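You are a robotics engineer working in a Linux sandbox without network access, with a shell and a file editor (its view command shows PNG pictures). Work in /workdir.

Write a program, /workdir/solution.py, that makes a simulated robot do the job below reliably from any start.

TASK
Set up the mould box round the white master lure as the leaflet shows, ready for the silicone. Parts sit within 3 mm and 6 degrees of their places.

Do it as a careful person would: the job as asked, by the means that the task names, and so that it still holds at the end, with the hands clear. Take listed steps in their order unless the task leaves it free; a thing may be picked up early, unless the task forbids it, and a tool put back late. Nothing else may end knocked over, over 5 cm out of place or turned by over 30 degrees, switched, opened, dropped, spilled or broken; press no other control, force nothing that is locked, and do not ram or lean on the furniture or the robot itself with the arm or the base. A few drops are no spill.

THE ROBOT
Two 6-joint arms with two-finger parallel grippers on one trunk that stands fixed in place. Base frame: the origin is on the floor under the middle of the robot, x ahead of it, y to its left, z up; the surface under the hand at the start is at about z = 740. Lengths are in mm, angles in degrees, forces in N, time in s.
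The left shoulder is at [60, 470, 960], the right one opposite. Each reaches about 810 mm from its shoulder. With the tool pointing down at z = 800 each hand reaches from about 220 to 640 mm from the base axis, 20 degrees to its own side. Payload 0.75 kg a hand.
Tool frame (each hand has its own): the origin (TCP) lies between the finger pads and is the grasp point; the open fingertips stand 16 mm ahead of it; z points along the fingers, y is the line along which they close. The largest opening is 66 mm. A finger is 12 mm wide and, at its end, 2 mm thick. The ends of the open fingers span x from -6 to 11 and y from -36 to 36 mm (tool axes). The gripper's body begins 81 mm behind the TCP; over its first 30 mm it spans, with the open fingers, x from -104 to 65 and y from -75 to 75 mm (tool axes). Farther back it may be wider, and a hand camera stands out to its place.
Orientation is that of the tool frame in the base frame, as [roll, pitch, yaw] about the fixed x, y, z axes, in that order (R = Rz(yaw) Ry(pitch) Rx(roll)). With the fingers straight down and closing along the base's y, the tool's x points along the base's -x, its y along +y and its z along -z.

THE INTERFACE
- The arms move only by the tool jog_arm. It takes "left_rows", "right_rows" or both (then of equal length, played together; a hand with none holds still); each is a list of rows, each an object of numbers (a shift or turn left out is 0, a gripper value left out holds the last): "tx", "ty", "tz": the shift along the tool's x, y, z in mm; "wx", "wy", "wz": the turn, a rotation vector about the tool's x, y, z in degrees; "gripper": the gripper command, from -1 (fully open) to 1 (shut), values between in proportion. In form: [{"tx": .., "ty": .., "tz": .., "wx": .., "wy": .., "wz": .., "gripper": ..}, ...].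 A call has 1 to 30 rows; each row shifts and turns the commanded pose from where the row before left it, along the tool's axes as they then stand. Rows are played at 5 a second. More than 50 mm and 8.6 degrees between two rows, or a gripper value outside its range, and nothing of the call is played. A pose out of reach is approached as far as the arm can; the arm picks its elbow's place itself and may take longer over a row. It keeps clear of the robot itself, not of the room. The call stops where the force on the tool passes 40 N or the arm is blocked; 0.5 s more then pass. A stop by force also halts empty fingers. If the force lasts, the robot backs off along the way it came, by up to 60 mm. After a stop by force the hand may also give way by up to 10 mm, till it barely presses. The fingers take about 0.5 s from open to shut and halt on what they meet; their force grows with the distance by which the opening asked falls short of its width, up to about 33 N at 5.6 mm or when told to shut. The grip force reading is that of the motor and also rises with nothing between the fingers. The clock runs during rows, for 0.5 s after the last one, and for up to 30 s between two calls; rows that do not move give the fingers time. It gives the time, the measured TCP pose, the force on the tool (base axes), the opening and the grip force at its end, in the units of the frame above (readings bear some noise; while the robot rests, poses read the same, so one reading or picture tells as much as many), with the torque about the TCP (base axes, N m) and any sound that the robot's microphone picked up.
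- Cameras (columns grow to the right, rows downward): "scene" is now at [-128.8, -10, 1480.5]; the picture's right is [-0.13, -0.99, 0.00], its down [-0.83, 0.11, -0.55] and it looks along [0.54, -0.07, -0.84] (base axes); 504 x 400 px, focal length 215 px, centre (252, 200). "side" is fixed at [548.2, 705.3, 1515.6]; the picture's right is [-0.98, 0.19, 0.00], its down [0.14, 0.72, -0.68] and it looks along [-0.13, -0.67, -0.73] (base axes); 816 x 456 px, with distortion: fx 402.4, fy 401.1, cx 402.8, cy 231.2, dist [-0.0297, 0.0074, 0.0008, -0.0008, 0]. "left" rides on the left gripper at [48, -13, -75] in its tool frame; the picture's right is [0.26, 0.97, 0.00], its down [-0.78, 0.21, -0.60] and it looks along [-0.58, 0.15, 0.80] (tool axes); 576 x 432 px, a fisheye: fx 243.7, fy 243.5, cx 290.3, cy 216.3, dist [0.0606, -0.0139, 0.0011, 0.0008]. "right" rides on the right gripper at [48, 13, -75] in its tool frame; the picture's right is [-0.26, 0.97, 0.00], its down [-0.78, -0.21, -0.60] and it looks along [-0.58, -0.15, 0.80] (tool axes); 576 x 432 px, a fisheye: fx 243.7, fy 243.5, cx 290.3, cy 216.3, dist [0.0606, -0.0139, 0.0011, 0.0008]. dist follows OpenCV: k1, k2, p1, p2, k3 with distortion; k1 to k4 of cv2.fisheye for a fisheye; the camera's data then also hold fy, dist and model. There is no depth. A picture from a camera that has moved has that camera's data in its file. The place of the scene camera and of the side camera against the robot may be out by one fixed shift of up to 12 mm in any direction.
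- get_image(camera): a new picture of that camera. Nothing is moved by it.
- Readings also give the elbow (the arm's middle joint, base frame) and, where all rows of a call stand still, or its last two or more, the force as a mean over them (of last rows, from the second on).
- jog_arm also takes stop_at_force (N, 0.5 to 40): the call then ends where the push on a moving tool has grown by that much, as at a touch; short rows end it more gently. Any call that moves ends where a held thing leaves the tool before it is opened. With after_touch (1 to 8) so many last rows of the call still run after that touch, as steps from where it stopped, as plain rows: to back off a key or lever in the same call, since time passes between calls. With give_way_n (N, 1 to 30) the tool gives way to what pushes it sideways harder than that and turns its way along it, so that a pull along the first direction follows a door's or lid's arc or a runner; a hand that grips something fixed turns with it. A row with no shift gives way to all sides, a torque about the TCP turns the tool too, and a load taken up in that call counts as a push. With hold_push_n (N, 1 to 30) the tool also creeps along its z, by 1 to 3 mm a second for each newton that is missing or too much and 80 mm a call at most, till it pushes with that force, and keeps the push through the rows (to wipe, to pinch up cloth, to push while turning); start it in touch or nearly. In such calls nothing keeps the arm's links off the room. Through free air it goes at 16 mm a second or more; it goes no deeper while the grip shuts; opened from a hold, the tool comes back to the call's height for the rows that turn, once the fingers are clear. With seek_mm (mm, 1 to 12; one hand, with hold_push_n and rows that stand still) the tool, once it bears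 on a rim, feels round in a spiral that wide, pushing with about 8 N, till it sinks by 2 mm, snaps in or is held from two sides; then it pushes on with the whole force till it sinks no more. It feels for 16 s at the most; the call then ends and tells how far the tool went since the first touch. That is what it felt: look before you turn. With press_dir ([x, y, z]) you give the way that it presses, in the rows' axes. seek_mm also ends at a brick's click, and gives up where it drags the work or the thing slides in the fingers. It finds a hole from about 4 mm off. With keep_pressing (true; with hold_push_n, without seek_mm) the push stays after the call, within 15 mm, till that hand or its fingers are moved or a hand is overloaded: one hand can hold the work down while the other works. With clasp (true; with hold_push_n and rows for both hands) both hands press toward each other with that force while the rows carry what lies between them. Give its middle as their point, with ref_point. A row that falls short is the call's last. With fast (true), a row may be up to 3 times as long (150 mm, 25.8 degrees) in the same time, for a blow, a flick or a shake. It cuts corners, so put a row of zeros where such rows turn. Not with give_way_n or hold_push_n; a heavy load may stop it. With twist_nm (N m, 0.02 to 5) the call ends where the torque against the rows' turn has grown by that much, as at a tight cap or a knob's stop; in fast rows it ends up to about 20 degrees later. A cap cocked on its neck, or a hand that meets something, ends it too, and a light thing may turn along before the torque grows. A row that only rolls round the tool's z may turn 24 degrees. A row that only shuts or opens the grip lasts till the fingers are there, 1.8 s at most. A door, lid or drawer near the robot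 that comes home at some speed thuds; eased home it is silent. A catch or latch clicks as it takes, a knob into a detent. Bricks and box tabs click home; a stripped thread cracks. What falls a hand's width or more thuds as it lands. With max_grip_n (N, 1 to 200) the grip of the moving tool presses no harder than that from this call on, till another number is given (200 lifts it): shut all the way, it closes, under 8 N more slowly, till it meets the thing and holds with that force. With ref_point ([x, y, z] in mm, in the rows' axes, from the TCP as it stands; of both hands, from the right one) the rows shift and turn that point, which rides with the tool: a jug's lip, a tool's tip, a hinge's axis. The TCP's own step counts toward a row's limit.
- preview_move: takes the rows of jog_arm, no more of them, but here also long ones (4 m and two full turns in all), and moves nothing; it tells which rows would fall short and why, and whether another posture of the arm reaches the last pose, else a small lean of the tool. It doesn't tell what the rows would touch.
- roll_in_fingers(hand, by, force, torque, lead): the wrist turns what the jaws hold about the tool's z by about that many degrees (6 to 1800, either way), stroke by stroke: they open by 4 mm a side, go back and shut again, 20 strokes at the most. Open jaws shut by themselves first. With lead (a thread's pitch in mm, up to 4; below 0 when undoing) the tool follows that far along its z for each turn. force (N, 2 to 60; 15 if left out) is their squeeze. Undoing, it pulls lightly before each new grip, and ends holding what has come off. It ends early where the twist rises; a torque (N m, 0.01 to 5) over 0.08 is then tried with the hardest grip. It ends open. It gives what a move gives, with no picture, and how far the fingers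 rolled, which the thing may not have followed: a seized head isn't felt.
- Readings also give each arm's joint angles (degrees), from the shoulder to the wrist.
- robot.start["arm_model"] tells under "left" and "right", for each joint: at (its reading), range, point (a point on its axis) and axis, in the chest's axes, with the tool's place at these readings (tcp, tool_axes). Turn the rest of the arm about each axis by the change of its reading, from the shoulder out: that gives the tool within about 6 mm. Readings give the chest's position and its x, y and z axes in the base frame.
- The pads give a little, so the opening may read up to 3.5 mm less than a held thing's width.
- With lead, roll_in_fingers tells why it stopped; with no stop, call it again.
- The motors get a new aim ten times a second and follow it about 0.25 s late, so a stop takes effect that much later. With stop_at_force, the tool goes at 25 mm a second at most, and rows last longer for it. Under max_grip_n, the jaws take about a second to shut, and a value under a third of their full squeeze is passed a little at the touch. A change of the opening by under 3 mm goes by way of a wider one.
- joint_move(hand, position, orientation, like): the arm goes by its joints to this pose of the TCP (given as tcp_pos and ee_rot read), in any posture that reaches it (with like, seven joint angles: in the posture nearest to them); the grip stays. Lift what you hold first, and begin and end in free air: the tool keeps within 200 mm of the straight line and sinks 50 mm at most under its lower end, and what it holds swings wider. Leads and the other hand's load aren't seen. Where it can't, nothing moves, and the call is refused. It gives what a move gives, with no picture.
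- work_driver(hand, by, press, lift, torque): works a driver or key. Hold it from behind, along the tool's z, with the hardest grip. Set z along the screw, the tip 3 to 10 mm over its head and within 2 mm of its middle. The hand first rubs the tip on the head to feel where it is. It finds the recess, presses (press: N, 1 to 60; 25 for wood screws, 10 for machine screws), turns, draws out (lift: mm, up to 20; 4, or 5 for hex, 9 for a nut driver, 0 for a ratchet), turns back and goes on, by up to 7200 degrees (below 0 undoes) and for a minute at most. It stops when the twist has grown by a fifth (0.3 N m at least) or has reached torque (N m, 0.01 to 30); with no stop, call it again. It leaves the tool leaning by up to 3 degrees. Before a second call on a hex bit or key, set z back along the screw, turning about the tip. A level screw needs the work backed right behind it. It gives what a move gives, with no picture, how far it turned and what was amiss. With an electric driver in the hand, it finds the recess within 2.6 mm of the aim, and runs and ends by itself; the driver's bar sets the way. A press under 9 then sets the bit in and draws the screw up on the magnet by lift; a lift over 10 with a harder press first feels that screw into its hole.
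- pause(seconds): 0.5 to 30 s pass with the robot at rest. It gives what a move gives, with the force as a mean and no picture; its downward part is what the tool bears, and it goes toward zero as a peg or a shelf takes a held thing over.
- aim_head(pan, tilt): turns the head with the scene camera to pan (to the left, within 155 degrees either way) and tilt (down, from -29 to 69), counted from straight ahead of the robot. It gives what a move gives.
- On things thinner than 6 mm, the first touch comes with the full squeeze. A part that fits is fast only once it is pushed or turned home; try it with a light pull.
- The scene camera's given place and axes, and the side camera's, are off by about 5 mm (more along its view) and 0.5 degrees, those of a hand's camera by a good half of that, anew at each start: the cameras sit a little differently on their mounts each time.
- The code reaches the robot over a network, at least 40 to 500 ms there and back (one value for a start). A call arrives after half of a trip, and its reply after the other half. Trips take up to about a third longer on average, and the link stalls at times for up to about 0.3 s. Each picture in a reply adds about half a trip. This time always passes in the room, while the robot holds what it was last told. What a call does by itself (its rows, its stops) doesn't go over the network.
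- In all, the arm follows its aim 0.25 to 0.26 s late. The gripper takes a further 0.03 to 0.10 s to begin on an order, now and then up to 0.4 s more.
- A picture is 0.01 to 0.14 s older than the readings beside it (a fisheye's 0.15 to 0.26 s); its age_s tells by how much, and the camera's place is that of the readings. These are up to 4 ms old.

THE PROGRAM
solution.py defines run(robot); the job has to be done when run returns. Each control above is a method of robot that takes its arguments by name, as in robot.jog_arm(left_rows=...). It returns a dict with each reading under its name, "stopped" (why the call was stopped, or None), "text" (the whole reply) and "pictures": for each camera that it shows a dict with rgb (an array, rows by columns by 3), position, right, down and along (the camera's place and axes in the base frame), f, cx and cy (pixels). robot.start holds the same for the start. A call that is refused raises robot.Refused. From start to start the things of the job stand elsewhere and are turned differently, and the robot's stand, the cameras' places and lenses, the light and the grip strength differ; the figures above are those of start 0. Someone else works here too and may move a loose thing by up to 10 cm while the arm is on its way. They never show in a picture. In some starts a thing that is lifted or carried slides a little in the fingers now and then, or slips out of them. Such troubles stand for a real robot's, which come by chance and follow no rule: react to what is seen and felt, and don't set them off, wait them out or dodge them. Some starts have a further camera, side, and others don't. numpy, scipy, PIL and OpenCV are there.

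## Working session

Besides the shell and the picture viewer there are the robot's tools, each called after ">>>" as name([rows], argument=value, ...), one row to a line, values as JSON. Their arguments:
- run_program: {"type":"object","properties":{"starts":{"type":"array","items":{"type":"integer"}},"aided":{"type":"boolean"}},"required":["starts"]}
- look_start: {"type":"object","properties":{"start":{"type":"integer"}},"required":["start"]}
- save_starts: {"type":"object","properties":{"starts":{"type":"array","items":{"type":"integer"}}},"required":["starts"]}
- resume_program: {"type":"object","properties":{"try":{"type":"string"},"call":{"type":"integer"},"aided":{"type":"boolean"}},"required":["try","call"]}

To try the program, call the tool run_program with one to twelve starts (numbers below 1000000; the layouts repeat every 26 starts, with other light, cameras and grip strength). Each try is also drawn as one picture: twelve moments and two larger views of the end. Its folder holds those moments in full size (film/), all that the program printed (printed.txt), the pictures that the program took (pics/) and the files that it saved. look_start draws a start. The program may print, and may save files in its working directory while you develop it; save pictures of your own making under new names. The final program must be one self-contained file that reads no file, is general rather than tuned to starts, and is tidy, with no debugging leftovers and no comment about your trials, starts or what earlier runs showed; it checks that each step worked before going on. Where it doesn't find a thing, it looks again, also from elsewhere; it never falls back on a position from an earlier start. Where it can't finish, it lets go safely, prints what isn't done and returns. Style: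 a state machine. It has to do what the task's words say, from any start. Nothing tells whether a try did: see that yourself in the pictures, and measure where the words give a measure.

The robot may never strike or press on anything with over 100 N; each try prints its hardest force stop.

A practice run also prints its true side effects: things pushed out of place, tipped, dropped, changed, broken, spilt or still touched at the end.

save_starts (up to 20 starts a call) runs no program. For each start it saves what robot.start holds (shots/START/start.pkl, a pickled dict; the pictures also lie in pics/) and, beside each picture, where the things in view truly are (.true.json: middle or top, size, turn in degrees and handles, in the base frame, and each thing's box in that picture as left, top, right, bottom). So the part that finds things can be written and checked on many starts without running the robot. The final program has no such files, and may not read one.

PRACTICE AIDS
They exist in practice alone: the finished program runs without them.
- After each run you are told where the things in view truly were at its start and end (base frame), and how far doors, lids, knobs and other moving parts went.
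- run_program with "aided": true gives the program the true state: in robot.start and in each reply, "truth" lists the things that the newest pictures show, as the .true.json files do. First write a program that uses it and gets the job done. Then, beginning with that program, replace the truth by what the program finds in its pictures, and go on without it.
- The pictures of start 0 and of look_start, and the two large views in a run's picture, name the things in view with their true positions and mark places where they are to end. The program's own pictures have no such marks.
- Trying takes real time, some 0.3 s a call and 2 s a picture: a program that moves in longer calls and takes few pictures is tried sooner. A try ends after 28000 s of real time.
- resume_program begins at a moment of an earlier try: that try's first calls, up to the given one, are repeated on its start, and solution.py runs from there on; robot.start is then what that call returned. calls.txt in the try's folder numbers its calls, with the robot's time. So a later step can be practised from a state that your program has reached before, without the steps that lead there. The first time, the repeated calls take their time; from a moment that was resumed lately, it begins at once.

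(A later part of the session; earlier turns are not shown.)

>>> run_program(starts=[3,22,24,11,16,18,6,44], aided=true)

```text
start 3: the program ran to its end; ended at 1075 s after 667 calls; force stops 0; side effects: none; picture: runs/018_start3/film.png
truly, at the start (base frame, mm): mould plate middle [483.0, -45.0, 751.0], turned 72.0 degrees; parting bed middle [464.0, 433.0, 755.0], turned -152.0 degrees; master lure middle [631.0, 392.0, 749.0], turned 72.0 degrees; sprue wedge middle [529.0, 187.0, 759.0], turned 2.0 degrees; brass key peg middle [324.0, 112.0, 750.0], turned -67.0 degrees; brass key peg middle [265.0, 139.0, 750.0], turned 141.0 degrees; brass key peg middle [315.0, 378.0, 759.0], turned 106.0 degrees; brass key peg middle [643.0, 238.0, 750.0], turned -102.0 degrees; grooved corner post middle [642.0, -354.0, 750.0], turned 88.0 degrees; grooved corner post middle [335.0, -70.0, 771.0], turned 155.0 degrees; grooved corner post middle [432.0, -211.0, 750.0], turned -10.0 degrees; grooved corner post middle [281.0, -210.0, 771.0], turned 151.0 degrees; long mould wall middle [580.0, -367.0, 777.0], turned -91.0 degrees; long mould wall middle [515.0, -366.0, 777.0], turned -91.0 degrees; short mould wall middle [451.0, -310.0, 777.0], turned -91.0 degrees; short mould wall middle [449.0, -420.0, 777.0], turned -91.0 degrees
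truly, at the end (base frame, mm): mould plate middle [484.0, -45.0, 751.0], turned 72.0 degrees; parting bed middle [484.0, -46.0, 768.0], turned 72.0 degrees; master lure middle [478.0, -53.0, 777.0], turned 70.0 degrees; sprue wedge middle [511.0, 33.0, 780.0], turned 72.0 degrees; brass key peg middle [441.0, -114.0, 778.0], turned -105.0 degrees; brass key peg middle [477.0, -126.0, 778.0], turned -164.0 degrees; brass key peg middle [487.0, 23.0, 778.0], turned 130.0 degrees; brass key peg middle [523.0, 10.0, 778.0], turned -136.0 degrees; grooved corner post middle [547.0, 43.0, 782.0], turned -18.0 degrees; grooved corner post middle [486.0, 62.0, 782.0], turned 161.0 degrees; grooved corner post middle [420.0, -133.0, 782.0], turned -108.0 degrees; grooved corner post middle [481.0, -153.0, 782.0], turned 162.0 degrees; long mould wall middle [514.0, -56.0, 788.0], turned -109.0 degrees; long mould wall middle [453.0, -35.0, 788.0], turned -109.0 degrees; short mould wall middle [452.0, -143.0, 788.0], turned 162.0 degrees; short mould wall middle [517.0, 53.0, 788.0], turned -18.0 degrees
SEAT: the place is out of reach
placed 15 clock 1074.5 real 1535 cpu 154 pics 196 MB 368

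start 22: the program ran to its end; ended at 1401 s after 668 calls; force stops 0; side effects: none; picture: runs/018_start22/film.png
truly, at the start (base frame, mm): mould plate middle [538.0, -122.0, 751.0], turned -82.0 degrees; parting bed middle [407.0, 273.0, 756.0], turned 90.0 degrees; master lure middle [677.0, 335.0, 749.0], turned 179.0 degrees; sprue wedge middle [575.0, 339.0, 754.0], turned 66.0 degrees; brass key peg middle [744.0, 224.0, 750.0], turned -150.0 degrees; brass key peg middle [413.0, 7.0, 750.0], turned 67.0 degrees; brass key peg middle [532.0, 255.0, 759.0], turned -179.0 degrees; brass key peg middle [532.0, 103.0, 759.0], turned 96.0 degrees; grooved corner post middle [751.0, -320.0, 750.0], turned 84.0 degrees; grooved corner post middle [652.0, -114.0, 771.0], turned -82.0 degrees; grooved corner post middle [515.0, -518.0, 780.0], turned 54.0 degrees; grooved corner post middle [435.0, -320.0, 780.0], turned 24.0 degrees; long mould wall middle [675.0, -406.0, 777.0], turned -87.0 degrees; long mould wall middle [611.0, -410.0, 777.0], turned -87.0 degrees; short mould wall middle [543.0, -358.0, 777.0], turned -87.0 degrees; short mould wall middle [549.0, -468.0, 777.0], turned -87.0 degrees
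truly, at the end (base frame, mm): mould plate middle [542.0, -121.0, 751.0], turned -82.0 degrees; parting bed middle [541.0, -122.0, 768.0], turned 98.0 degrees; master lure middle [540.0, -132.0, 777.0], turned 98.0 degrees; sprue wedge middle [529.0, -39.0, 780.0], turned 98.0 degrees; brass key peg middle [551.0, -54.0, 778.0], turned -152.0 degrees; brass key peg middle [572.0, -197.0, 778.0], turned 40.0 degrees; brass key peg middle [513.0, -60.0, 778.0], turned 87.0 degrees; brass key peg middle [534.0, -203.0, 778.0], turned 49.0 degrees; grooved corner post middle [495.0, -24.0, 782.0], turned -82.0 degrees; grooved corner post middle [559.0, -14.0, 782.0], turned -82.0 degrees; grooved corner post middle [515.0, -518.0, 780.0], turned 54.0 degrees; grooved corner post middle [589.0, -218.0, 782.0], turned 9.0 degrees; long mould wall middle [675.0, -406.0, 777.0], turned -87.0 degrees; long mould wall middle [611.0, -410.0, 777.0], turned -87.0 degrees; short mould wall middle [543.0, -358.0, 777.0], turned -87.0 degrees; short mould wall middle [549.0, -468.0, 777.0], turned -87.0 degrees
GRASP: the lure was not gripped
GRASP: the wedge was not gripped
CHOOSE: no way was found to move the wedge
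CHOOSE: no way was found to move the wedge
CHOOSE: no way was found to move the wedge
CHOOSE: no way was found to move the wedge
CHOOSE: no way was found to move the wedge
CHOOSE: no way was found to move the wedge
CHOOSE: no way was found to move the wedge
CHOOSE: no way was found to move the wedge
CHOOSE: no way was found to move the wedge
CHOOSE: no way was found to move the wedge
placed 10 clock 1400.5 real 1676 cpu 199 pics 197 MB 377

start 24: the program ran to its end; ended at 1401 s after 506 calls; force stops 0; side effects: none; picture: runs/018_start24/film.png
truly, at the start (base frame, mm): mould plate middle [552.0, -60.0, 751.0], turned 57.0 degrees; parting bed middle [442.0, 382.0, 757.0], turned -93.0 degrees; master lure middle [527.0, 328.0, 758.0], turned -88.0 degrees; sprue wedge middle [385.0, 10.0, 750.0], turned 61.0 degrees; brass key peg middle [576.0, 364.0, 759.0], turned 156.0 degrees; brass key peg middle [376.0, 123.0, 750.0], turned 112.0 degrees; brass key peg middle [578.0, 333.0, 759.0], turned 67.0 degrees; brass key peg middle [370.0, 54.0, 750.0], turned -83.0 degrees; grooved corner post middle [373.0, -72.0, 771.0], turned -36.0 degrees; grooved corner post middle [367.0, -509.0, 750.0], turned 174.0 degrees; grooved corner post middle [729.0, -291.0, 750.0], turned 105.0 degrees; grooved corner post middle [387.0, -377.0, 780.0], turned 145.0 degrees; long mould wall middle [637.0, -359.0, 777.0], turned -92.0 degrees; long mould wall middle [572.0, -356.0, 777.0], turned -92.0 degrees; short mould wall middle [509.0, -299.0, 777.0], turned -92.0 degrees; short mould wall middle [505.0, -408.0, 777.0], turned -92.0 degrees
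truly, at the end (base frame, mm): mould plate middle [552.0, -60.0, 751.0], turned 57.0 degrees; parting bed middle [553.0, -60.0, 768.0], turned -123.0 degrees; master lure middle [687.0, -33.0, 760.0], turned -60.0 degrees; sprue wedge middle [385.0, 10.0, 750.0], turned 61.0 degrees; brass key peg middle [576.0, 364.0, 759.0], turned 156.0 degrees; brass key peg middle [376.0, 123.0, 750.0], turned 112.0 degrees; brass key peg middle [578.0, 333.0, 759.0], turned 67.0 degrees; brass key peg middle [370.0, 54.0, 750.0], turned -83.0 degrees; grooved corner post middle [373.0, -72.0, 771.0], turned -36.0 degrees; grooved corner post middle [367.0, -509.0, 750.0], turned 174.0 degrees; grooved corner post middle [729.0, -291.0, 750.0], turned 105.0 degrees; grooved corner post middle [387.0, -377.0, 780.0], turned 145.0 degrees; long mould wall middle [637.0, -359.0, 777.0], turned -92.0 degrees; long mould wall middle [572.0, -356.0, 777.0], turned -92.0 degrees; short mould wall middle [509.0, -299.0, 777.0], turned -92.0 degrees; short mould wall middle [505.0, -408.0, 777.0], turned -92.0 degrees
CHECK: the bed does not sit in its place
CHECK: the bed does not sit in its place
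ALIGN: the hand was stopped
CHOOSE: no way was found to move the lure
GRASP: the lure was not gripped
GRASP: the lure was not gripped
GRASP: the lure was not gripped
CHOOSE: no way was found to move the lure
CHOOSE: no way was found to move the lure
CHOOSE: no way was found to move the lure
A lure was not found.
CHOOSE: no way was found to move the lure
CHOOSE: no way was found to move the lure
CHOOSE: no way was found to move the lure
CHOOSE: no way was found to move the lure
CHOOSE: no way was found to move the lure
placed 1 clock 1400.4 real 1495 cpu 164 pics 148 MB 374

start 11: the program ran to its end; ended at 985 s after 561 calls; force stops 0; side effects: none; picture: runs/018_start11/film.png
truly, at the start (base frame, mm): mould plate middle [514.0, -61.0, 751.0], turned -95.0 degrees; parting bed middle [665.0, 291.0, 753.0], turned 55.0 degrees; master lure middle [468.0, 307.0, 758.0], turned -91.0 degrees; sprue wedge middle [357.0, 102.0, 750.0], turned 138.0 degrees; brass key peg middle [558.0, 404.0, 744.0], turned -1.0 degrees; brass key peg middle [377.0, 43.0, 750.0], turned 135.0 degrees; brass key peg middle [307.0, 99.0, 750.0], turned 31.0 degrees; brass key peg middle [583.0, 155.0, 759.0], turned -88.0 degrees; grooved corner post middle [359.0, -124.0, 771.0], turned 10.0 degrees; grooved corner post middle [353.0, -171.0, 771.0], turned 153.0 degrees; grooved corner post middle [654.0, -444.0, 750.0], turned -11.0 degrees; grooved corner post middle [546.0, -456.0, 780.0], turned -170.0 degrees; long mould wall middle [568.0, -392.0, 777.0], turned -82.0 degrees; long mould wall middle [503.0, -401.0, 777.0], turned -82.0 degrees; short mould wall middle [431.0, -356.0, 777.0], turned -82.0 degrees; short mould wall middle [447.0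, -465.0, 777.0], turned -82.0 degrees
truly, at the end (base frame, mm): mould plate middle [515.0, -61.0, 751.0], turned -95.0 degrees; parting bed middle [515.0, -61.0, 768.0], turned 85.0 degrees; master lure middle [511.0, -69.0, 777.0], turned 84.0 degrees; sprue wedge middle [522.0, 22.0, 780.0], turned 86.0 degrees; brass key peg middle [501.0, 6.0, 778.0], turned -34.0 degrees; brass key peg middle [528.0, -141.0, 778.0], turned 157.0 degrees; brass key peg middle [489.0, -138.0, 778.0], turned -4.0 degrees; brass key peg middle [539.0, 3.0, 778.0], turned -50.0 degrees; grooved corner post middle [556.0, 39.0, 782.0], turned 85.0 degrees; grooved corner post middle [491.0, 44.0, 782.0], turned 85.0 degrees; grooved corner post middle [474.0, -161.0, 782.0], turned -95.0 degrees; grooved corner post middle [538.0, -166.0, 782.0], turned 176.0 degrees; long mould wall middle [547.0, -64.0, 788.0], turned 85.0 degrees; long mould wall middle [482.0, -58.0, 788.0], turned 85.0 degrees; short mould wall middle [525.0, 41.0, 788.0], turned 175.0 degrees; short mould wall middle [506.0, -164.0, 788.0], turned -5.0 degrees
placed 15 clock 984.9 real 1411 cpu 123 pics 167 MB 368

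start 16: the program ran to its end; ended at 1050 s after 585 calls; force stops 0; side effects: none; picture: runs/018_start16/film.png
truly, at the start (base frame, mm): mould plate middle [467.0, -28.0, 751.0], turned -90.0 degrees; parting bed middle [355.0, 269.0, 757.0], turned 60.0 degrees; master lure middle [349.0, 40.0, 749.0], turned -82.0 degrees; sprue wedge middle [741.0, 356.0, 750.0], turned -34.0 degrees; brass key peg middle [550.0, 68.0, 750.0], turned 79.0 degrees; brass key peg middle [567.0, 399.0, 759.0], turned -105.0 degrees; brass key peg middle [424.0, 406.0, 744.0], turned -170.0 degrees; brass key peg middle [299.0, 65.0, 750.0], turned -104.0 degrees; grooved corner post middle [272.0, -67.0, 771.0], turned -138.0 degrees; grooved corner post middle [325.0, -173.0, 771.0], turned -15.0 degrees; grooved corner post middle [431.0, -287.0, 780.0], turned -46.0 degrees; grooved corner post middle [688.0, -435.0, 750.0], turned -117.0 degrees; long mould wall middle [599.0, -387.0, 777.0], turned -89.0 degrees; long mould wall middle [534.0, -389.0, 777.0], turned -89.0 degrees; short mould wall middle [468.0, -335.0, 777.0], turned -89.0 degrees; short mould wall middle [470.0, -445.0, 777.0], turned -89.0 degrees
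truly, at the end (base frame, mm): mould plate middle [467.0, -28.0, 751.0], turned -90.0 degrees; parting bed middle [467.0, -28.0, 768.0], turned 90.0 degrees; master lure middle [465.0, -36.0, 777.0], turned 89.0 degrees; sprue wedge middle [468.0, 56.0, 780.0], turned 89.0 degrees; brass key peg middle [486.0, 38.0, 778.0], turned 54.0 degrees; brass key peg middle [449.0, 38.0, 778.0], turned -91.0 degrees; brass key peg middle [448.0, -107.0, 778.0], turned 77.0 degrees; brass key peg middle [486.0, -107.0, 778.0], turned -106.0 degrees; grooved corner post middle [500.0, 75.0, 782.0], turned -90.0 degrees; grooved corner post middle [434.0, -131.0, 782.0], turned -91.0 degrees; grooved corner post middle [436.0, 76.0, 782.0], turned -92.0 degrees; grooved corner post middle [498.0, -131.0, 782.0], turned 91.0 degrees; long mould wall middle [499.0, -28.0, 788.0], turned -91.0 degrees; long mould wall middle [435.0, -27.0, 788.0], turned -91.0 degrees; short mould wall middle [466.0, -131.0, 788.0], turned 180.0 degrees; short mould wall middle [468.0, 75.0, 788.0], turned 180.0 degrees
placed 15 clock 1049.9 real 1415 cpu 118 pics 170 MB 372

start 18: the program ran to its end; ended at 1141 s after 626 calls; force stops 0; side effects: none; picture: runs/018_start18/film.png
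truly, at the start (base frame, mm): mould plate middle [530.0, -31.0, 751.0], turned -105.0 degrees; parting bed middle [358.0, 302.0, 757.0], turned -89.0 degrees; master lure middle [339.0, 30.0, 749.0], turned -83.0 degrees; sprue wedge middle [692.0, 257.0, 750.0], turned -127.0 degrees; brass key peg middle [617.0, 331.0, 750.0], turned -152.0 degrees; brass key peg middle [276.0, 298.0, 744.0], turned -90.0 degrees; brass key peg middle [420.0, 302.0, 759.0], turned -54.0 degrees; brass key peg middle [465.0, 381.0, 759.0], turned -158.0 degrees; grooved corner post middle [527.0, -226.0, 771.0], turned -82.0 degrees; grooved corner post middle [413.0, -509.0, 771.0], turned -179.0 degrees; grooved corner post middle [322.0, -500.0, 771.0], turned 80.0 degrees; grooved corner post middle [653.0, -383.0, 750.0], turned 105.0 degrees; long mould wall middle [568.0, -363.0, 777.0], turned -90.0 degrees; long mould wall middle [503.0, -363.0, 777.0], turned -90.0 degrees; short mould wall middle [438.0, -308.0, 777.0], turned -90.0 degrees; short mould wall middle [438.0, -418.0, 777.0], turned -90.0 degrees
truly, at the end (base frame, mm): mould plate middle [530.0, -31.0, 751.0], turned -105.0 degrees; parting bed middle [530.0, -30.0, 768.0], turned -105.0 degrees; master lure middle [534.0, -23.0, 777.0], turned -104.0 degrees; sprue wedge middle [509.0, -112.0, 780.0], turned -105.0 degrees; brass key peg middle [532.0, 51.0, 778.0], turned -172.0 degrees; brass key peg middle [532.0, -99.0, 778.0], turned 163.0 degrees; brass key peg middle [569.0, 41.0, 778.0], turned 166.0 degrees; brass key peg middle [495.0, -90.0, 778.0], turned 3.0 degrees; grooved corner post middle [535.0, -139.0, 782.0], turned -105.0 degrees; grooved corner post middle [472.0, -122.0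, 782.0], turned -105.0 degrees; grooved corner post middle [525.0, 78.0, 782.0], turned -15.0 degrees; grooved corner post middle [588.0, 61.0, 782.0], turned -15.0 degrees; long mould wall middle [562.0, -38.0, 788.0], turned -105.0 degrees; long mould wall middle [499.0, -21.0, 788.0], turned -105.0 degrees; short mould wall middle [505.0, -130.0, 788.0], turned 165.0 degrees; short mould wall middle [557.0, 69.0, 788.0], turned -14.0 degrees
CHOOSE: no way was found to move the wedge
SEAT: the post has slid in the fingers
SEAT: the long wall has slid in the fingers
placed 15 clock 1141.1 real 1573 cpu 150 pics 185 MB 368

start 6: the program ran to its end; ended at 1188 s after 677 calls; force stops 0; side effects: none; picture: runs/018_start6/film.png
truly, at the start (base frame, mm): mould plate middle [505.0, -82.0, 751.0], turned -101.0 degrees; parting bed middle [340.0, 263.0, 757.0], turned 76.0 degrees; master lure middle [465.0, 251.0, 758.0], turned -94.0 degrees; sprue wedge middle [372.0, -37.0, 750.0], turned -97.0 degrees; brass key peg middle [375.0, 49.0, 750.0], turned 45.0 degrees; brass key peg middle [625.0, 29.0, 750.0], turned -83.0 degrees; brass key peg middle [425.0, 280.0, 759.0], turned -102.0 degrees; brass key peg middle [327.0, -27.0, 750.0], turned 34.0 degrees; grooved corner post middle [375.0, -217.0, 771.0], turned 158.0 degrees; grooved corner post middle [294.0, -260.0, 771.0], turned 1.0 degrees; grooved corner post middle [432.0, -578.0, 771.0], turned 131.0 degrees; grooved corner post middle [385.0, -568.0, 771.0], turned 66.0 degrees; long mould wall middle [568.0, -413.0, 777.0], turned -90.0 degrees; long mould wall middle [503.0, -413.0, 777.0], turned -90.0 degrees; short mould wall middle [438.0, -358.0, 777.0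], turned -90.0 degrees; short mould wall middle [438.0, -468.0, 777.0], turned -90.0 degrees
truly, at the end (base frame, mm): mould plate middle [505.0, -82.0, 751.0], turned -101.0 degrees; parting bed middle [505.0, -82.0, 768.0], turned 79.0 degrees; master lure middle [501.0, -90.0, 777.0], turned 78.0 degrees; sprue wedge middle [522.0, 1.0, 780.0], turned 79.0 degrees; brass key peg middle [509.0, -163.0, 778.0], turned 87.0 degrees; brass key peg middle [537.0, -20.0, 778.0], turned -11.0 degrees; brass key peg middle [500.0, -13.0, 778.0], turned 76.0 degrees; brass key peg middle [471.0, -155.0, 778.0], turned 2.0 degrees; grooved corner post middle [493.0, 25.0, 782.0], turned -11.0 degrees; grooved corner post middle [557.0, 13.0, 782.0], turned 169.0 degrees; grooved corner post middle [454.0, -177.0, 782.0], turned -99.0 degrees; grooved corner post middle [517.0, -189.0, 782.0], turned 79.0 degrees; long mould wall middle [537.0, -88.0, 788.0], turned -101.0 degrees; long mould wall middle [473.0, -76.0, 788.0], turned -101.0 degrees; short mould wall middle [486.0, -183.0, 788.0], turned 168.0 degrees; short mould wall middle [526.0, 19.0, 788.0], turned -11.0 degrees
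placed 15 clock 1188.0 real 1671 cpu 161 pics 192 MB 368

start 44: the program ran to its end; ended at 1402 s after 757 calls; force stops 0; side effects: none; picture: runs/018_start44/film.png
truly, at the start (base frame, mm): mould plate middle [530.0, -31.0, 751.0], turned -105.0 degrees; parting bed middle [358.0, 302.0, 757.0], turned -89.0 degrees; master lure middle [339.0, 31.0, 749.0], turned -83.0 degrees; sprue wedge middle [692.0, 257.0, 750.0], turned -127.0 degrees; brass key peg middle [617.0, 331.0, 750.0], turned -152.0 degrees; brass key peg middle [276.0, 298.0, 744.0], turned -90.0 degrees; brass key peg middle [420.0, 302.0, 759.0], turned -54.0 degrees; brass key peg middle [465.0, 381.0, 759.0], turned -158.0 degrees; grooved corner post middle [527.0, -226.0, 771.0], turned -82.0 degrees; grooved corner post middle [413.0, -509.0, 771.0], turned -179.0 degrees; grooved corner post middle [322.0, -500.0, 771.0], turned 80.0 degrees; grooved corner post middle [653.0, -383.0, 750.0], turned 106.0 degrees; long mould wall middle [568.0, -363.0, 777.0], turned -90.0 degrees; long mould wall middle [503.0, -363.0, 777.0], turned -90.0 degrees; short mould wall middle [438.0, -308.0, 777.0], turned -90.0 degrees; short mould wall middle [438.0, -418.0, 777.0], turned -90.0 degrees
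truly, at the end (base frame, mm): mould plate middle [530.0, -31.0, 751.0], turned -105.0 degrees; parting bed middle [530.0, -31.0, 768.0], turned -105.0 degrees; master lure middle [535.0, -24.0, 777.0], turned -105.0 degrees; sprue wedge middle [509.0, -111.0, 780.0], turned -105.0 degrees; brass key peg middle [532.0, 50.0, 778.0], turned -177.0 degrees; brass key peg middle [532.0, -99.0, 778.0], turned -60.0 degrees; brass key peg middle [569.0, 41.0, 778.0], turned 123.0 degrees; brass key peg middle [495.0, -89.0, 778.0], turned 4.0 degrees; grooved corner post middle [535.0, -139.0, 782.0], turned -14.0 degrees; grooved corner post middle [472.0, -122.0, 782.0], turned -105.0 degrees; grooved corner post middle [526.0, 77.0, 782.0], turned -15.0 degrees; grooved corner post middle [588.0, 61.0, 782.0], turned -15.0 degrees; long mould wall middle [561.0, -38.0, 788.0], turned -105.0 degrees; long mould wall middle [499.0, -22.0, 788.0], turned -105.0 degrees; short mould wall middle [503.0, -130.0, 788.0], turned 165.0 degrees; short mould wall middle [557.0, 68.0, 788.0], turned -15.0 degrees
CHOOSE: no way was found to move the wedge
SEAT: the place is out of reach
The post is not where it was.
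CHECK: the bed does not sit in its place
CHOOSE: no way was found to move the bed
A bed was not found.
placed 14 clock 1401.5 real 1810 cpu 204 pics 233 MB 370
```

```bash
cd /workdir; sed -n 8,125p runs/018_start24/log.txt | cut -c1-210 | grep -v "^.*    tuck" | head -90
```

```text
 112.1 c44    short wall [ 508 -297  777] t0; short wall [ 503 -407  777] t0; long wall [ 570 -355  777] t0; long wall [ 635 -357  777] t0; bed [438 385 757] t0; lure [523 329 759] t4; wedge [381  12 749] t0; p
 112.1 c44 CHOOSE bed [437.6 384.6 756.6] -> [0.0 0.0] l tilt5 o66[ 0  0 -1] SPOT [448.4  28.6 748.0]  cpu 52
 143.2 c46 APPROACH GRASP p19 0.90/290 [437.6 383.6 757.0] [442.0, 382.0, 757.0]
 153.9 c54 GRASP p21 hold [ 0.2  0.2 -0.8 -0.1  0.0  0.1] 0.87/265 0.87/265 o57.6 F 33.1
 159.2 c55 CARRY SET_DOWN l tilt5 o66[ 0  0 -2] [448.4  28.6 748.0] 
 159.2 c56     look p22 hold [ 0.4  0.2 -0.9 -0.8 -0.1  0.1] 0.82/264 0.82/264 o57.6
 167.8 c61 SET_DOWN CHECK p22
 167.8 c62 CHECK bed CHOOSE p23 0.92/280 TRUE [-0.2  0.4 -0.1] t0
 167.8 c62 CHOOSE bed [449.1  27.5 748.3] -> [0.0 0.0] r tilt20 o66[ 0  0 -1]   cpu 55
 179.4 c65 APPROACH GRASP p24 0.96/264 [448.8  28.2 748.1] [452.0, 26.0, 748.0]
 190.5 c73 GRASP p26 hold [-0.9 -0.1 -0.6  0.1 -0.1 -0.2] 0.93/269 0.93/269 o57.6 F 33.0
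 194.3 c75   obs p27 [-0.1 -0.6 42.2 -0.1  0.4 -0.1] 1.00/26 hold [-0.8 -0.0 -0.7 -0.0 -0.1 -0.1] 0.93/269 0.93/269 o57.6 TRUE [-1.0  0.0 42.0] t0
 196.8 c77   obs p28 [-1.7 -0.2  7.1 -0.2  0.1  0.0] 1.00/77 hold [-0.9 -0.0 -0.8  0.2 -0.1 -0.2] 0.95/269 0.95/269 o57.6 TRUE [-2.0  0.0  7.0] t0
 209.8 c86   judge bed False 0.89/249 [-0.1 -0.1  1.2  0.8  1.0  0.1] [0.5 2.0] 0.99/139 TRUE [0.0 1.0 1.0] t3
 216.4 c88   judge bed False 0.93/391 [0.5 0.5 0.9 0.6 1.7 0.1] [0.7 2.4] 0.93/240 TRUE [0.0 1.0 1.0] t3
 216.4 c88 CHECK SETBACK the bed does not sit in its place p30
 219.6 c90 RECOVER CHOOSE p30
 233.8 c95 INSPECT CHOOSE p32
 233.8 c95 CHOOSE bed [549.4 -57.6 769.1] -> [0.0 0.0] r tilt20 o66[ 0  0 -1]   cpu 59
 244.7 c98 APPROACH GRASP p33 0.91/270 [549.3 -57.6 769.9] [552.0, -59.0, 769.0]
 255.2 c106 GRASP p35 hold [-1.2  0.0 -0.6 -0.8 -0.1  0.4] 0.94/270 0.94/270 o57.6 F 33.1
 258.0 c108   obs p36 [-1.3 -0.8 44.8 -0.1 -0.0  0.2] 1.00/25 hold [-1.2  0.0 -0.6 -0.8 -0.1  0.4] 0.93/270 0.93/270 o57.6 TRUE [-1.0 -1.0 45.0] t0
 260.6 c110   obs p37 [-1.7 -1.8  7.8 -0.5 -0.0  0.2] 1.00/84 hold [-1.2  0.0 -0.7 -0.5 -0.1  0.3] 0.94/269 0.94/269 o57.6 TRUE [-2.0 -1.0  8.0] t0
 273.9 c119   judge bed False 0.92/249 [-0.2  0.0  1.2  1.0  1.3  0.5] [1.2 2.2] 0.99/139 TRUE [0.0 1.0 2.0] t3
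 278.9 c121   judge bed False 0.93/391 [ 0.2 -0.1  0.8  1.5  1.8  0.6] [1.3 2.3] 0.98/153 TRUE [0.0 1.0 2.0] t3
 278.9 c121 CHECK SETBACK the bed does not sit in its place p39
 282.1 c123 RECOVER CHOOSE p39
 297.2 c128 INSPECT CHOOSE p41
 297.2 c128 CHOOSE bed [549.1 -58.2 769.0] -> [0.0 0.0] r tilt20 o66[ 0  0 -1]   cpu 62
 307.1 c131 APPROACH GRASP p42 0.91/271 [549.1 -57.5 770.1] [552.0, -59.0, 770.0]
 318.2 c139 GRASP p44 hold [ 0.8  0.0  0.3 -0.5  0.3  0.3] 0.92/267 0.92/267 o57.6 F 33.8
 320.9 c141   obs p45 [ 0.3  1.5 46.3  0.3  0.1 -0.1] 1.00/24 hold [ 0.9  0.0  0.4 -0.6  0.3  0.3] 0.93/267 0.94/267 o57.6 TRUE [ 0.0  2.0 46.0] t0
 323.6 c143   obs p46 [-1.0 -0.6  7.9 -0.3  0.1 -0.0] 1.00/82 hold [ 0.8  0.0  0.2 -0.3  0.3  0.3] 0.95/266 0.95/266 o57.6 TRUE [-1.0  0.0  8.0] t0
 336.9 c152   judge bed True 0.98/240 [ 0.3 -0.1  0.2 -0.1  0.1 -0.0] [0.3 0.3] 0.98/143 TRUE [0.0 0.0 0.0] t0
 336.9 c152 CHECK bed CHOOSE p47 0.98/240 TRUE [-0.2  0.1  0.0] t0
 336.9 c152 CHOOSE lure [523.5 329.0 759.0] -> [-9.5  2.0] l tilt-4 o53[-25   0  -4] SPOT [432.6  20.3 748.1]  cpu 66
 348.4 c155 APPROACH GRASP p48 0.85/157 [522.9 329.7 758.8] [527.0, 328.0, 758.0]
 360.8 c164 GRASP p50 hold [ 1.0  0.2 -0.1 -0.2  0.5  0.3] 0.95/137 0.93/138 o34.6 F 32.9
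 365.5 c165 CARRY SET_DOWN l tilt1 o47[-24   0  -4] [432.6  20.3 748.1] 
 365.5 c166     look p51 hold [ 1.0  0.3 -0.0  0.1  0.4  0.2] 0.90/138 0.91/138 o34.6
 374.2 c171 SET_DOWN CHECK p51
 374.2 c172 CHECK lure CHOOSE p52 0.91/157 TRUE [0.3 1.5 0.1] t2
 374.2 c172 CHOOSE lure [433.6  19.4 749.1] -> [-9.5  2.0] r tilt-20 o52[-12   0  -4]   cpu 68
 387.6 c176 APPROACH GRASP p53 1.00/156 [433.4  19.5 749.1] [437.0, 19.0, 749.0]
 398.4 c184 GRASP p55 hold [ 1.4  0.1 -1.5  0.0  0.0 -0.4] 0.84/141 0.83/141 o34.9 F 32.3
 402.4 c186   obs p56 [-0.6 -1.8 39.9  0.4  0.1 -0.3] 0.93/347 hold [ 1.3  0.1 -2.3  0.4  0.4 -0.2] 1.00/142 1.00/142 o34.9 TRUE [ 0.1 -0.9 38.9] t3
 404.8 c188   obs p57 [-1.9 -0.0 14.8 -0.5  0.3  0.1] 0.90/369 hold [ 1.4  0.1 -2.4  0.4  0.1 -0.3] 0.97/142 0.97/143 o34.9 TRUE [-0.9  1.1 13.9] t2
 411.7 c191     hover [-0.5  1.8 10.1  0.0  0.0  0.1]
 413.0 c192     sink  [ 1.4  2.1  7.9  0.5 -0.4  0.4] F [11.1, 9.9, 10.5]
 413.0 c193   obs p58 [ 0.6  2.6  8.0  0.3 -0.4  0.4] 0.91/380 hold [ 1.4  0.1 -2.4  0.3  0.0 -0.3] 0.96/142 0.96/142 o34.9 TRUE [1.1 3.1 6.9] t3
 418.2 c196   judge lure True 1.00/108 [ 0.7  2.6  0.4  1.1  0.7 -0.2] [2.8 1.1] 0.90/500 TRUE [ 1.1  3.1 -0.1] t2
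 425.7 c199   judge lure True 1.00/82 [ 1.1  2.6 -0.0  0.7  0.7  0.0] [2.9 0.4] 0.91/500 TRUE [ 1.1  3.1 -0.1] t2
 425.7 c199 CHECK lure ALIGN p60 1.00/82 TRUE [ 1.1  3.1 -0.1] t2
 440.7 c207    ! jog_arm stopped in row 3 (right hand): the held thing left the tool; the commanded pose is now the measured one right joints allow a turn about the tool's z of: [190.0, -150.0] / stopped in row
 440.7 c207 ALIGN SETBACK the hand was stopped p61
 445.8 c210 RECOVER CHOOSE p61
 468.9 c218 INSPECT CHOOSE p63
 468.9 c218 CHOOSE SETBACK no way was found to move the lure p63
 478.2 c220 RECOVER CHOOSE p63
 495.2 c226 INSPECT CHOOSE p65
 533.8 c237 SEARCH CHOOSE p68
 533.8 c237 CHOOSE lure [559.1 -46.1 782.8] -> [-9.5  2.0] r tilt12 o44[24 -2 -4]   cpu 84
 548.2 c240 APPROACH GRASP p69 0.98/153 [559.7 -47.6 782.0] [564.0, -49.0, 777.0]
 558.4 c247 GRASP SETBACK the lure was not gripped p70
 563.3 c250 RECOVER CHOOSE p70
 577.5 c255 INSPECT CHOOSE p72
 603.0 c264 SEARCH CHOOSE p75
 603.0 c264 CHOOSE lure [562.8 -40.7 782.2] -> [-9.5  2.0] r tilt13 o44[24 -2 -4]   cpu 89
 611.8 c266 APPROACH GRASP p76 0.94/155 [561.7 -40.8 781.9] [565.0, -42.0, 778.0]
 622.8 c273 GRASP SETBACK the lure was not gripped p77
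 627.9 c276 RECOVER CHOOSE p77
 641.4 c281 INSPECT CHOOSE p79
 676.4 c290 SEARCH CHOOSE p82
 676.4 c290 CHOOSE lure [603.0  10.6 774.5] -> [-9.5  2.0] l tilt33 SKEW[-23.8   5.4 -37.8] o66[-50  -2  -4] SPOT [ 398.1 -160.1  748.1]  cpu 95
 683.5 c292 APPROACH GRASP p83 0.33/153 [606.0  11.0 774.4] [601.0, 12.0, 785.0]
 696.4 c300 GRASP SETBACK the lure was not gripped p84
 701.5 c303 RECOVER CHOOSE p84
 715.8 c308 INSPECT CHOOSE p86
 743.9 c316 SEARCH CHOOSE p89
 743.9 c316 CHOOSE SETBACK no way was found to move the lure p89
 749.9 c318 RECOVER CHOOSE p89
 763.6 c323 INSPECT CHOOSE p91
 775.5 c329 SEARCH CHOOSE p94
 775.5 c329 CHOOSE SETBACK no way was found to move the lure p94
 782.0 c331 RECOVER CHOOSE p94
 803.4 c337 INSPECT CHOOSE p96
 830.4 c345 SEARCH CHOOSE p99
 830.4 c345 CHOOSE SETBACK no way was found to move the lure p99
 837.0 c347 RECOVER CHOOSE p99
 862.5 c354 INSPECT CHOOSE p101
```

```bash
cd /workdir && grep "tuck" runs/018_start24/log.txt | cut -c1-150; grep -n "held thing" runs/018_start24/log.txt | cut -c1-600; cat tmp/c1.py; python3 tmp/ev.py 018_start24 27 28 29 57 58 59 60 61 62 69 70 77 cols=4
```

```text
 199.3 c78     tuck [ 4.7 -2.2  9.5 -3.8 -2.0 -0.2] F [-16.9, -12.0, 0.2] o 57.6 33.3
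 200.6 c79     tuck [ 2.6 -1.5  4.3 -3.8 -2.0  0.2] F [-13.1, -10.1, 2.1] o 57.6 32.9
 203.8 c81     tuck [-3.2 -1.4  0.8 -3.9 -1.0  0.2] F [-8.0, -8.3, 3.3] o 58.0 3.5
 205.2 c82     tuck [-4.2 -1.1  0.6 -3.3 -0.3  0.6] F [13.5, 12.9, -1.6] o 58.0 2.9
 206.4 c83     tuck [-4.9  0.3  0.2 -0.3  0.2  0.1] F [16.0, 12.9, -4.0] o 58.3 3.6
 262.8 c111     tuck [ 5.2 -3.3  7.4 -4.2 -2.3  0.3] F [-16.8, -12.5, 0.4] o 57.6 33.1
 264.0 c112     tuck [ 1.6 -2.9  4.2 -3.7 -1.7 -0.2] F [-14.9, -11.7, 1.7] o 57.6 33.3
 267.1 c114     tuck [-3.3 -1.7  0.4 -3.8 -1.2 -0.0] F [-18.6, -15.3, 3.8] o 58.0 4.9
 268.6 c115     tuck [-4.0 -1.4  0.2 -3.4 -0.3 -0.0] F [12.6, 11.5, -3.1] o 58.0 4.2
 270.3 c116     tuck [-4.9 -0.2 -0.0 -0.2  0.4 -0.0] F [14.6, 12.4, -3.3] o 58.3 3.5
 325.8 c144     tuck [ 3.8 -2.5  8.1 -4.2 -2.3  0.3] F [-16.2, -13.2, 0.9] o 57.6 32.8
 327.2 c145     tuck [ 2.7 -2.0  4.4 -3.8 -1.8  0.1] F [-2.5, -3.1, 2.4] o 57.6 32.9
 330.6 c147     tuck [-3.4 -2.5  0.5 -3.9 -1.0  0.0] F [-14.9, -12.3, 2.9] o 58.0 3.0
 332.1 c148     tuck [-3.7  1.1  1.8 -3.0  0.2  0.3] F [15.9, 13.0, -4.0] o 58.0 3.5
 333.3 c149     tuck [-4.3  0.7  0.6 -0.1  0.5  0.1] F [16.1, 13.2, -6.1] o 58.0 2.8
76: 440.7 c207    ! jog_arm stopped in row 3 (right hand): the held thing left the tool; the commanded pose is now the measured one right joints allow a turn about the tool's z of: [190.0, -150.0] / stopped in row 3 (right hand): the held thing left the tool; the commanded pose is now the measured one
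import pickle,sys,numpy as np
np.set_printoptions(suppress=True,linewidth=200,precision=1)
ev=pickle.load(open('runs/%s/ev.pkl'%sys.argv[1],'rb')); a,b=map(int,sys.argv[2:4]); h=sys.argv[4]
for e in ev:
    if e[0]=='call' and a<=e[1]<=b:
        r=e[4]
        if h+'_tcp_pos' in r: print(e[1],e[2],r['clock'],r[h+'_tcp_pos'],r[h+'_ee_rot'],'o',r[h+'_opening'],'g',r[h+'_grasp_force'],'F',r[h+'_wrist_force'],r['stopped'])
        else: print(e[1],e[2])
```

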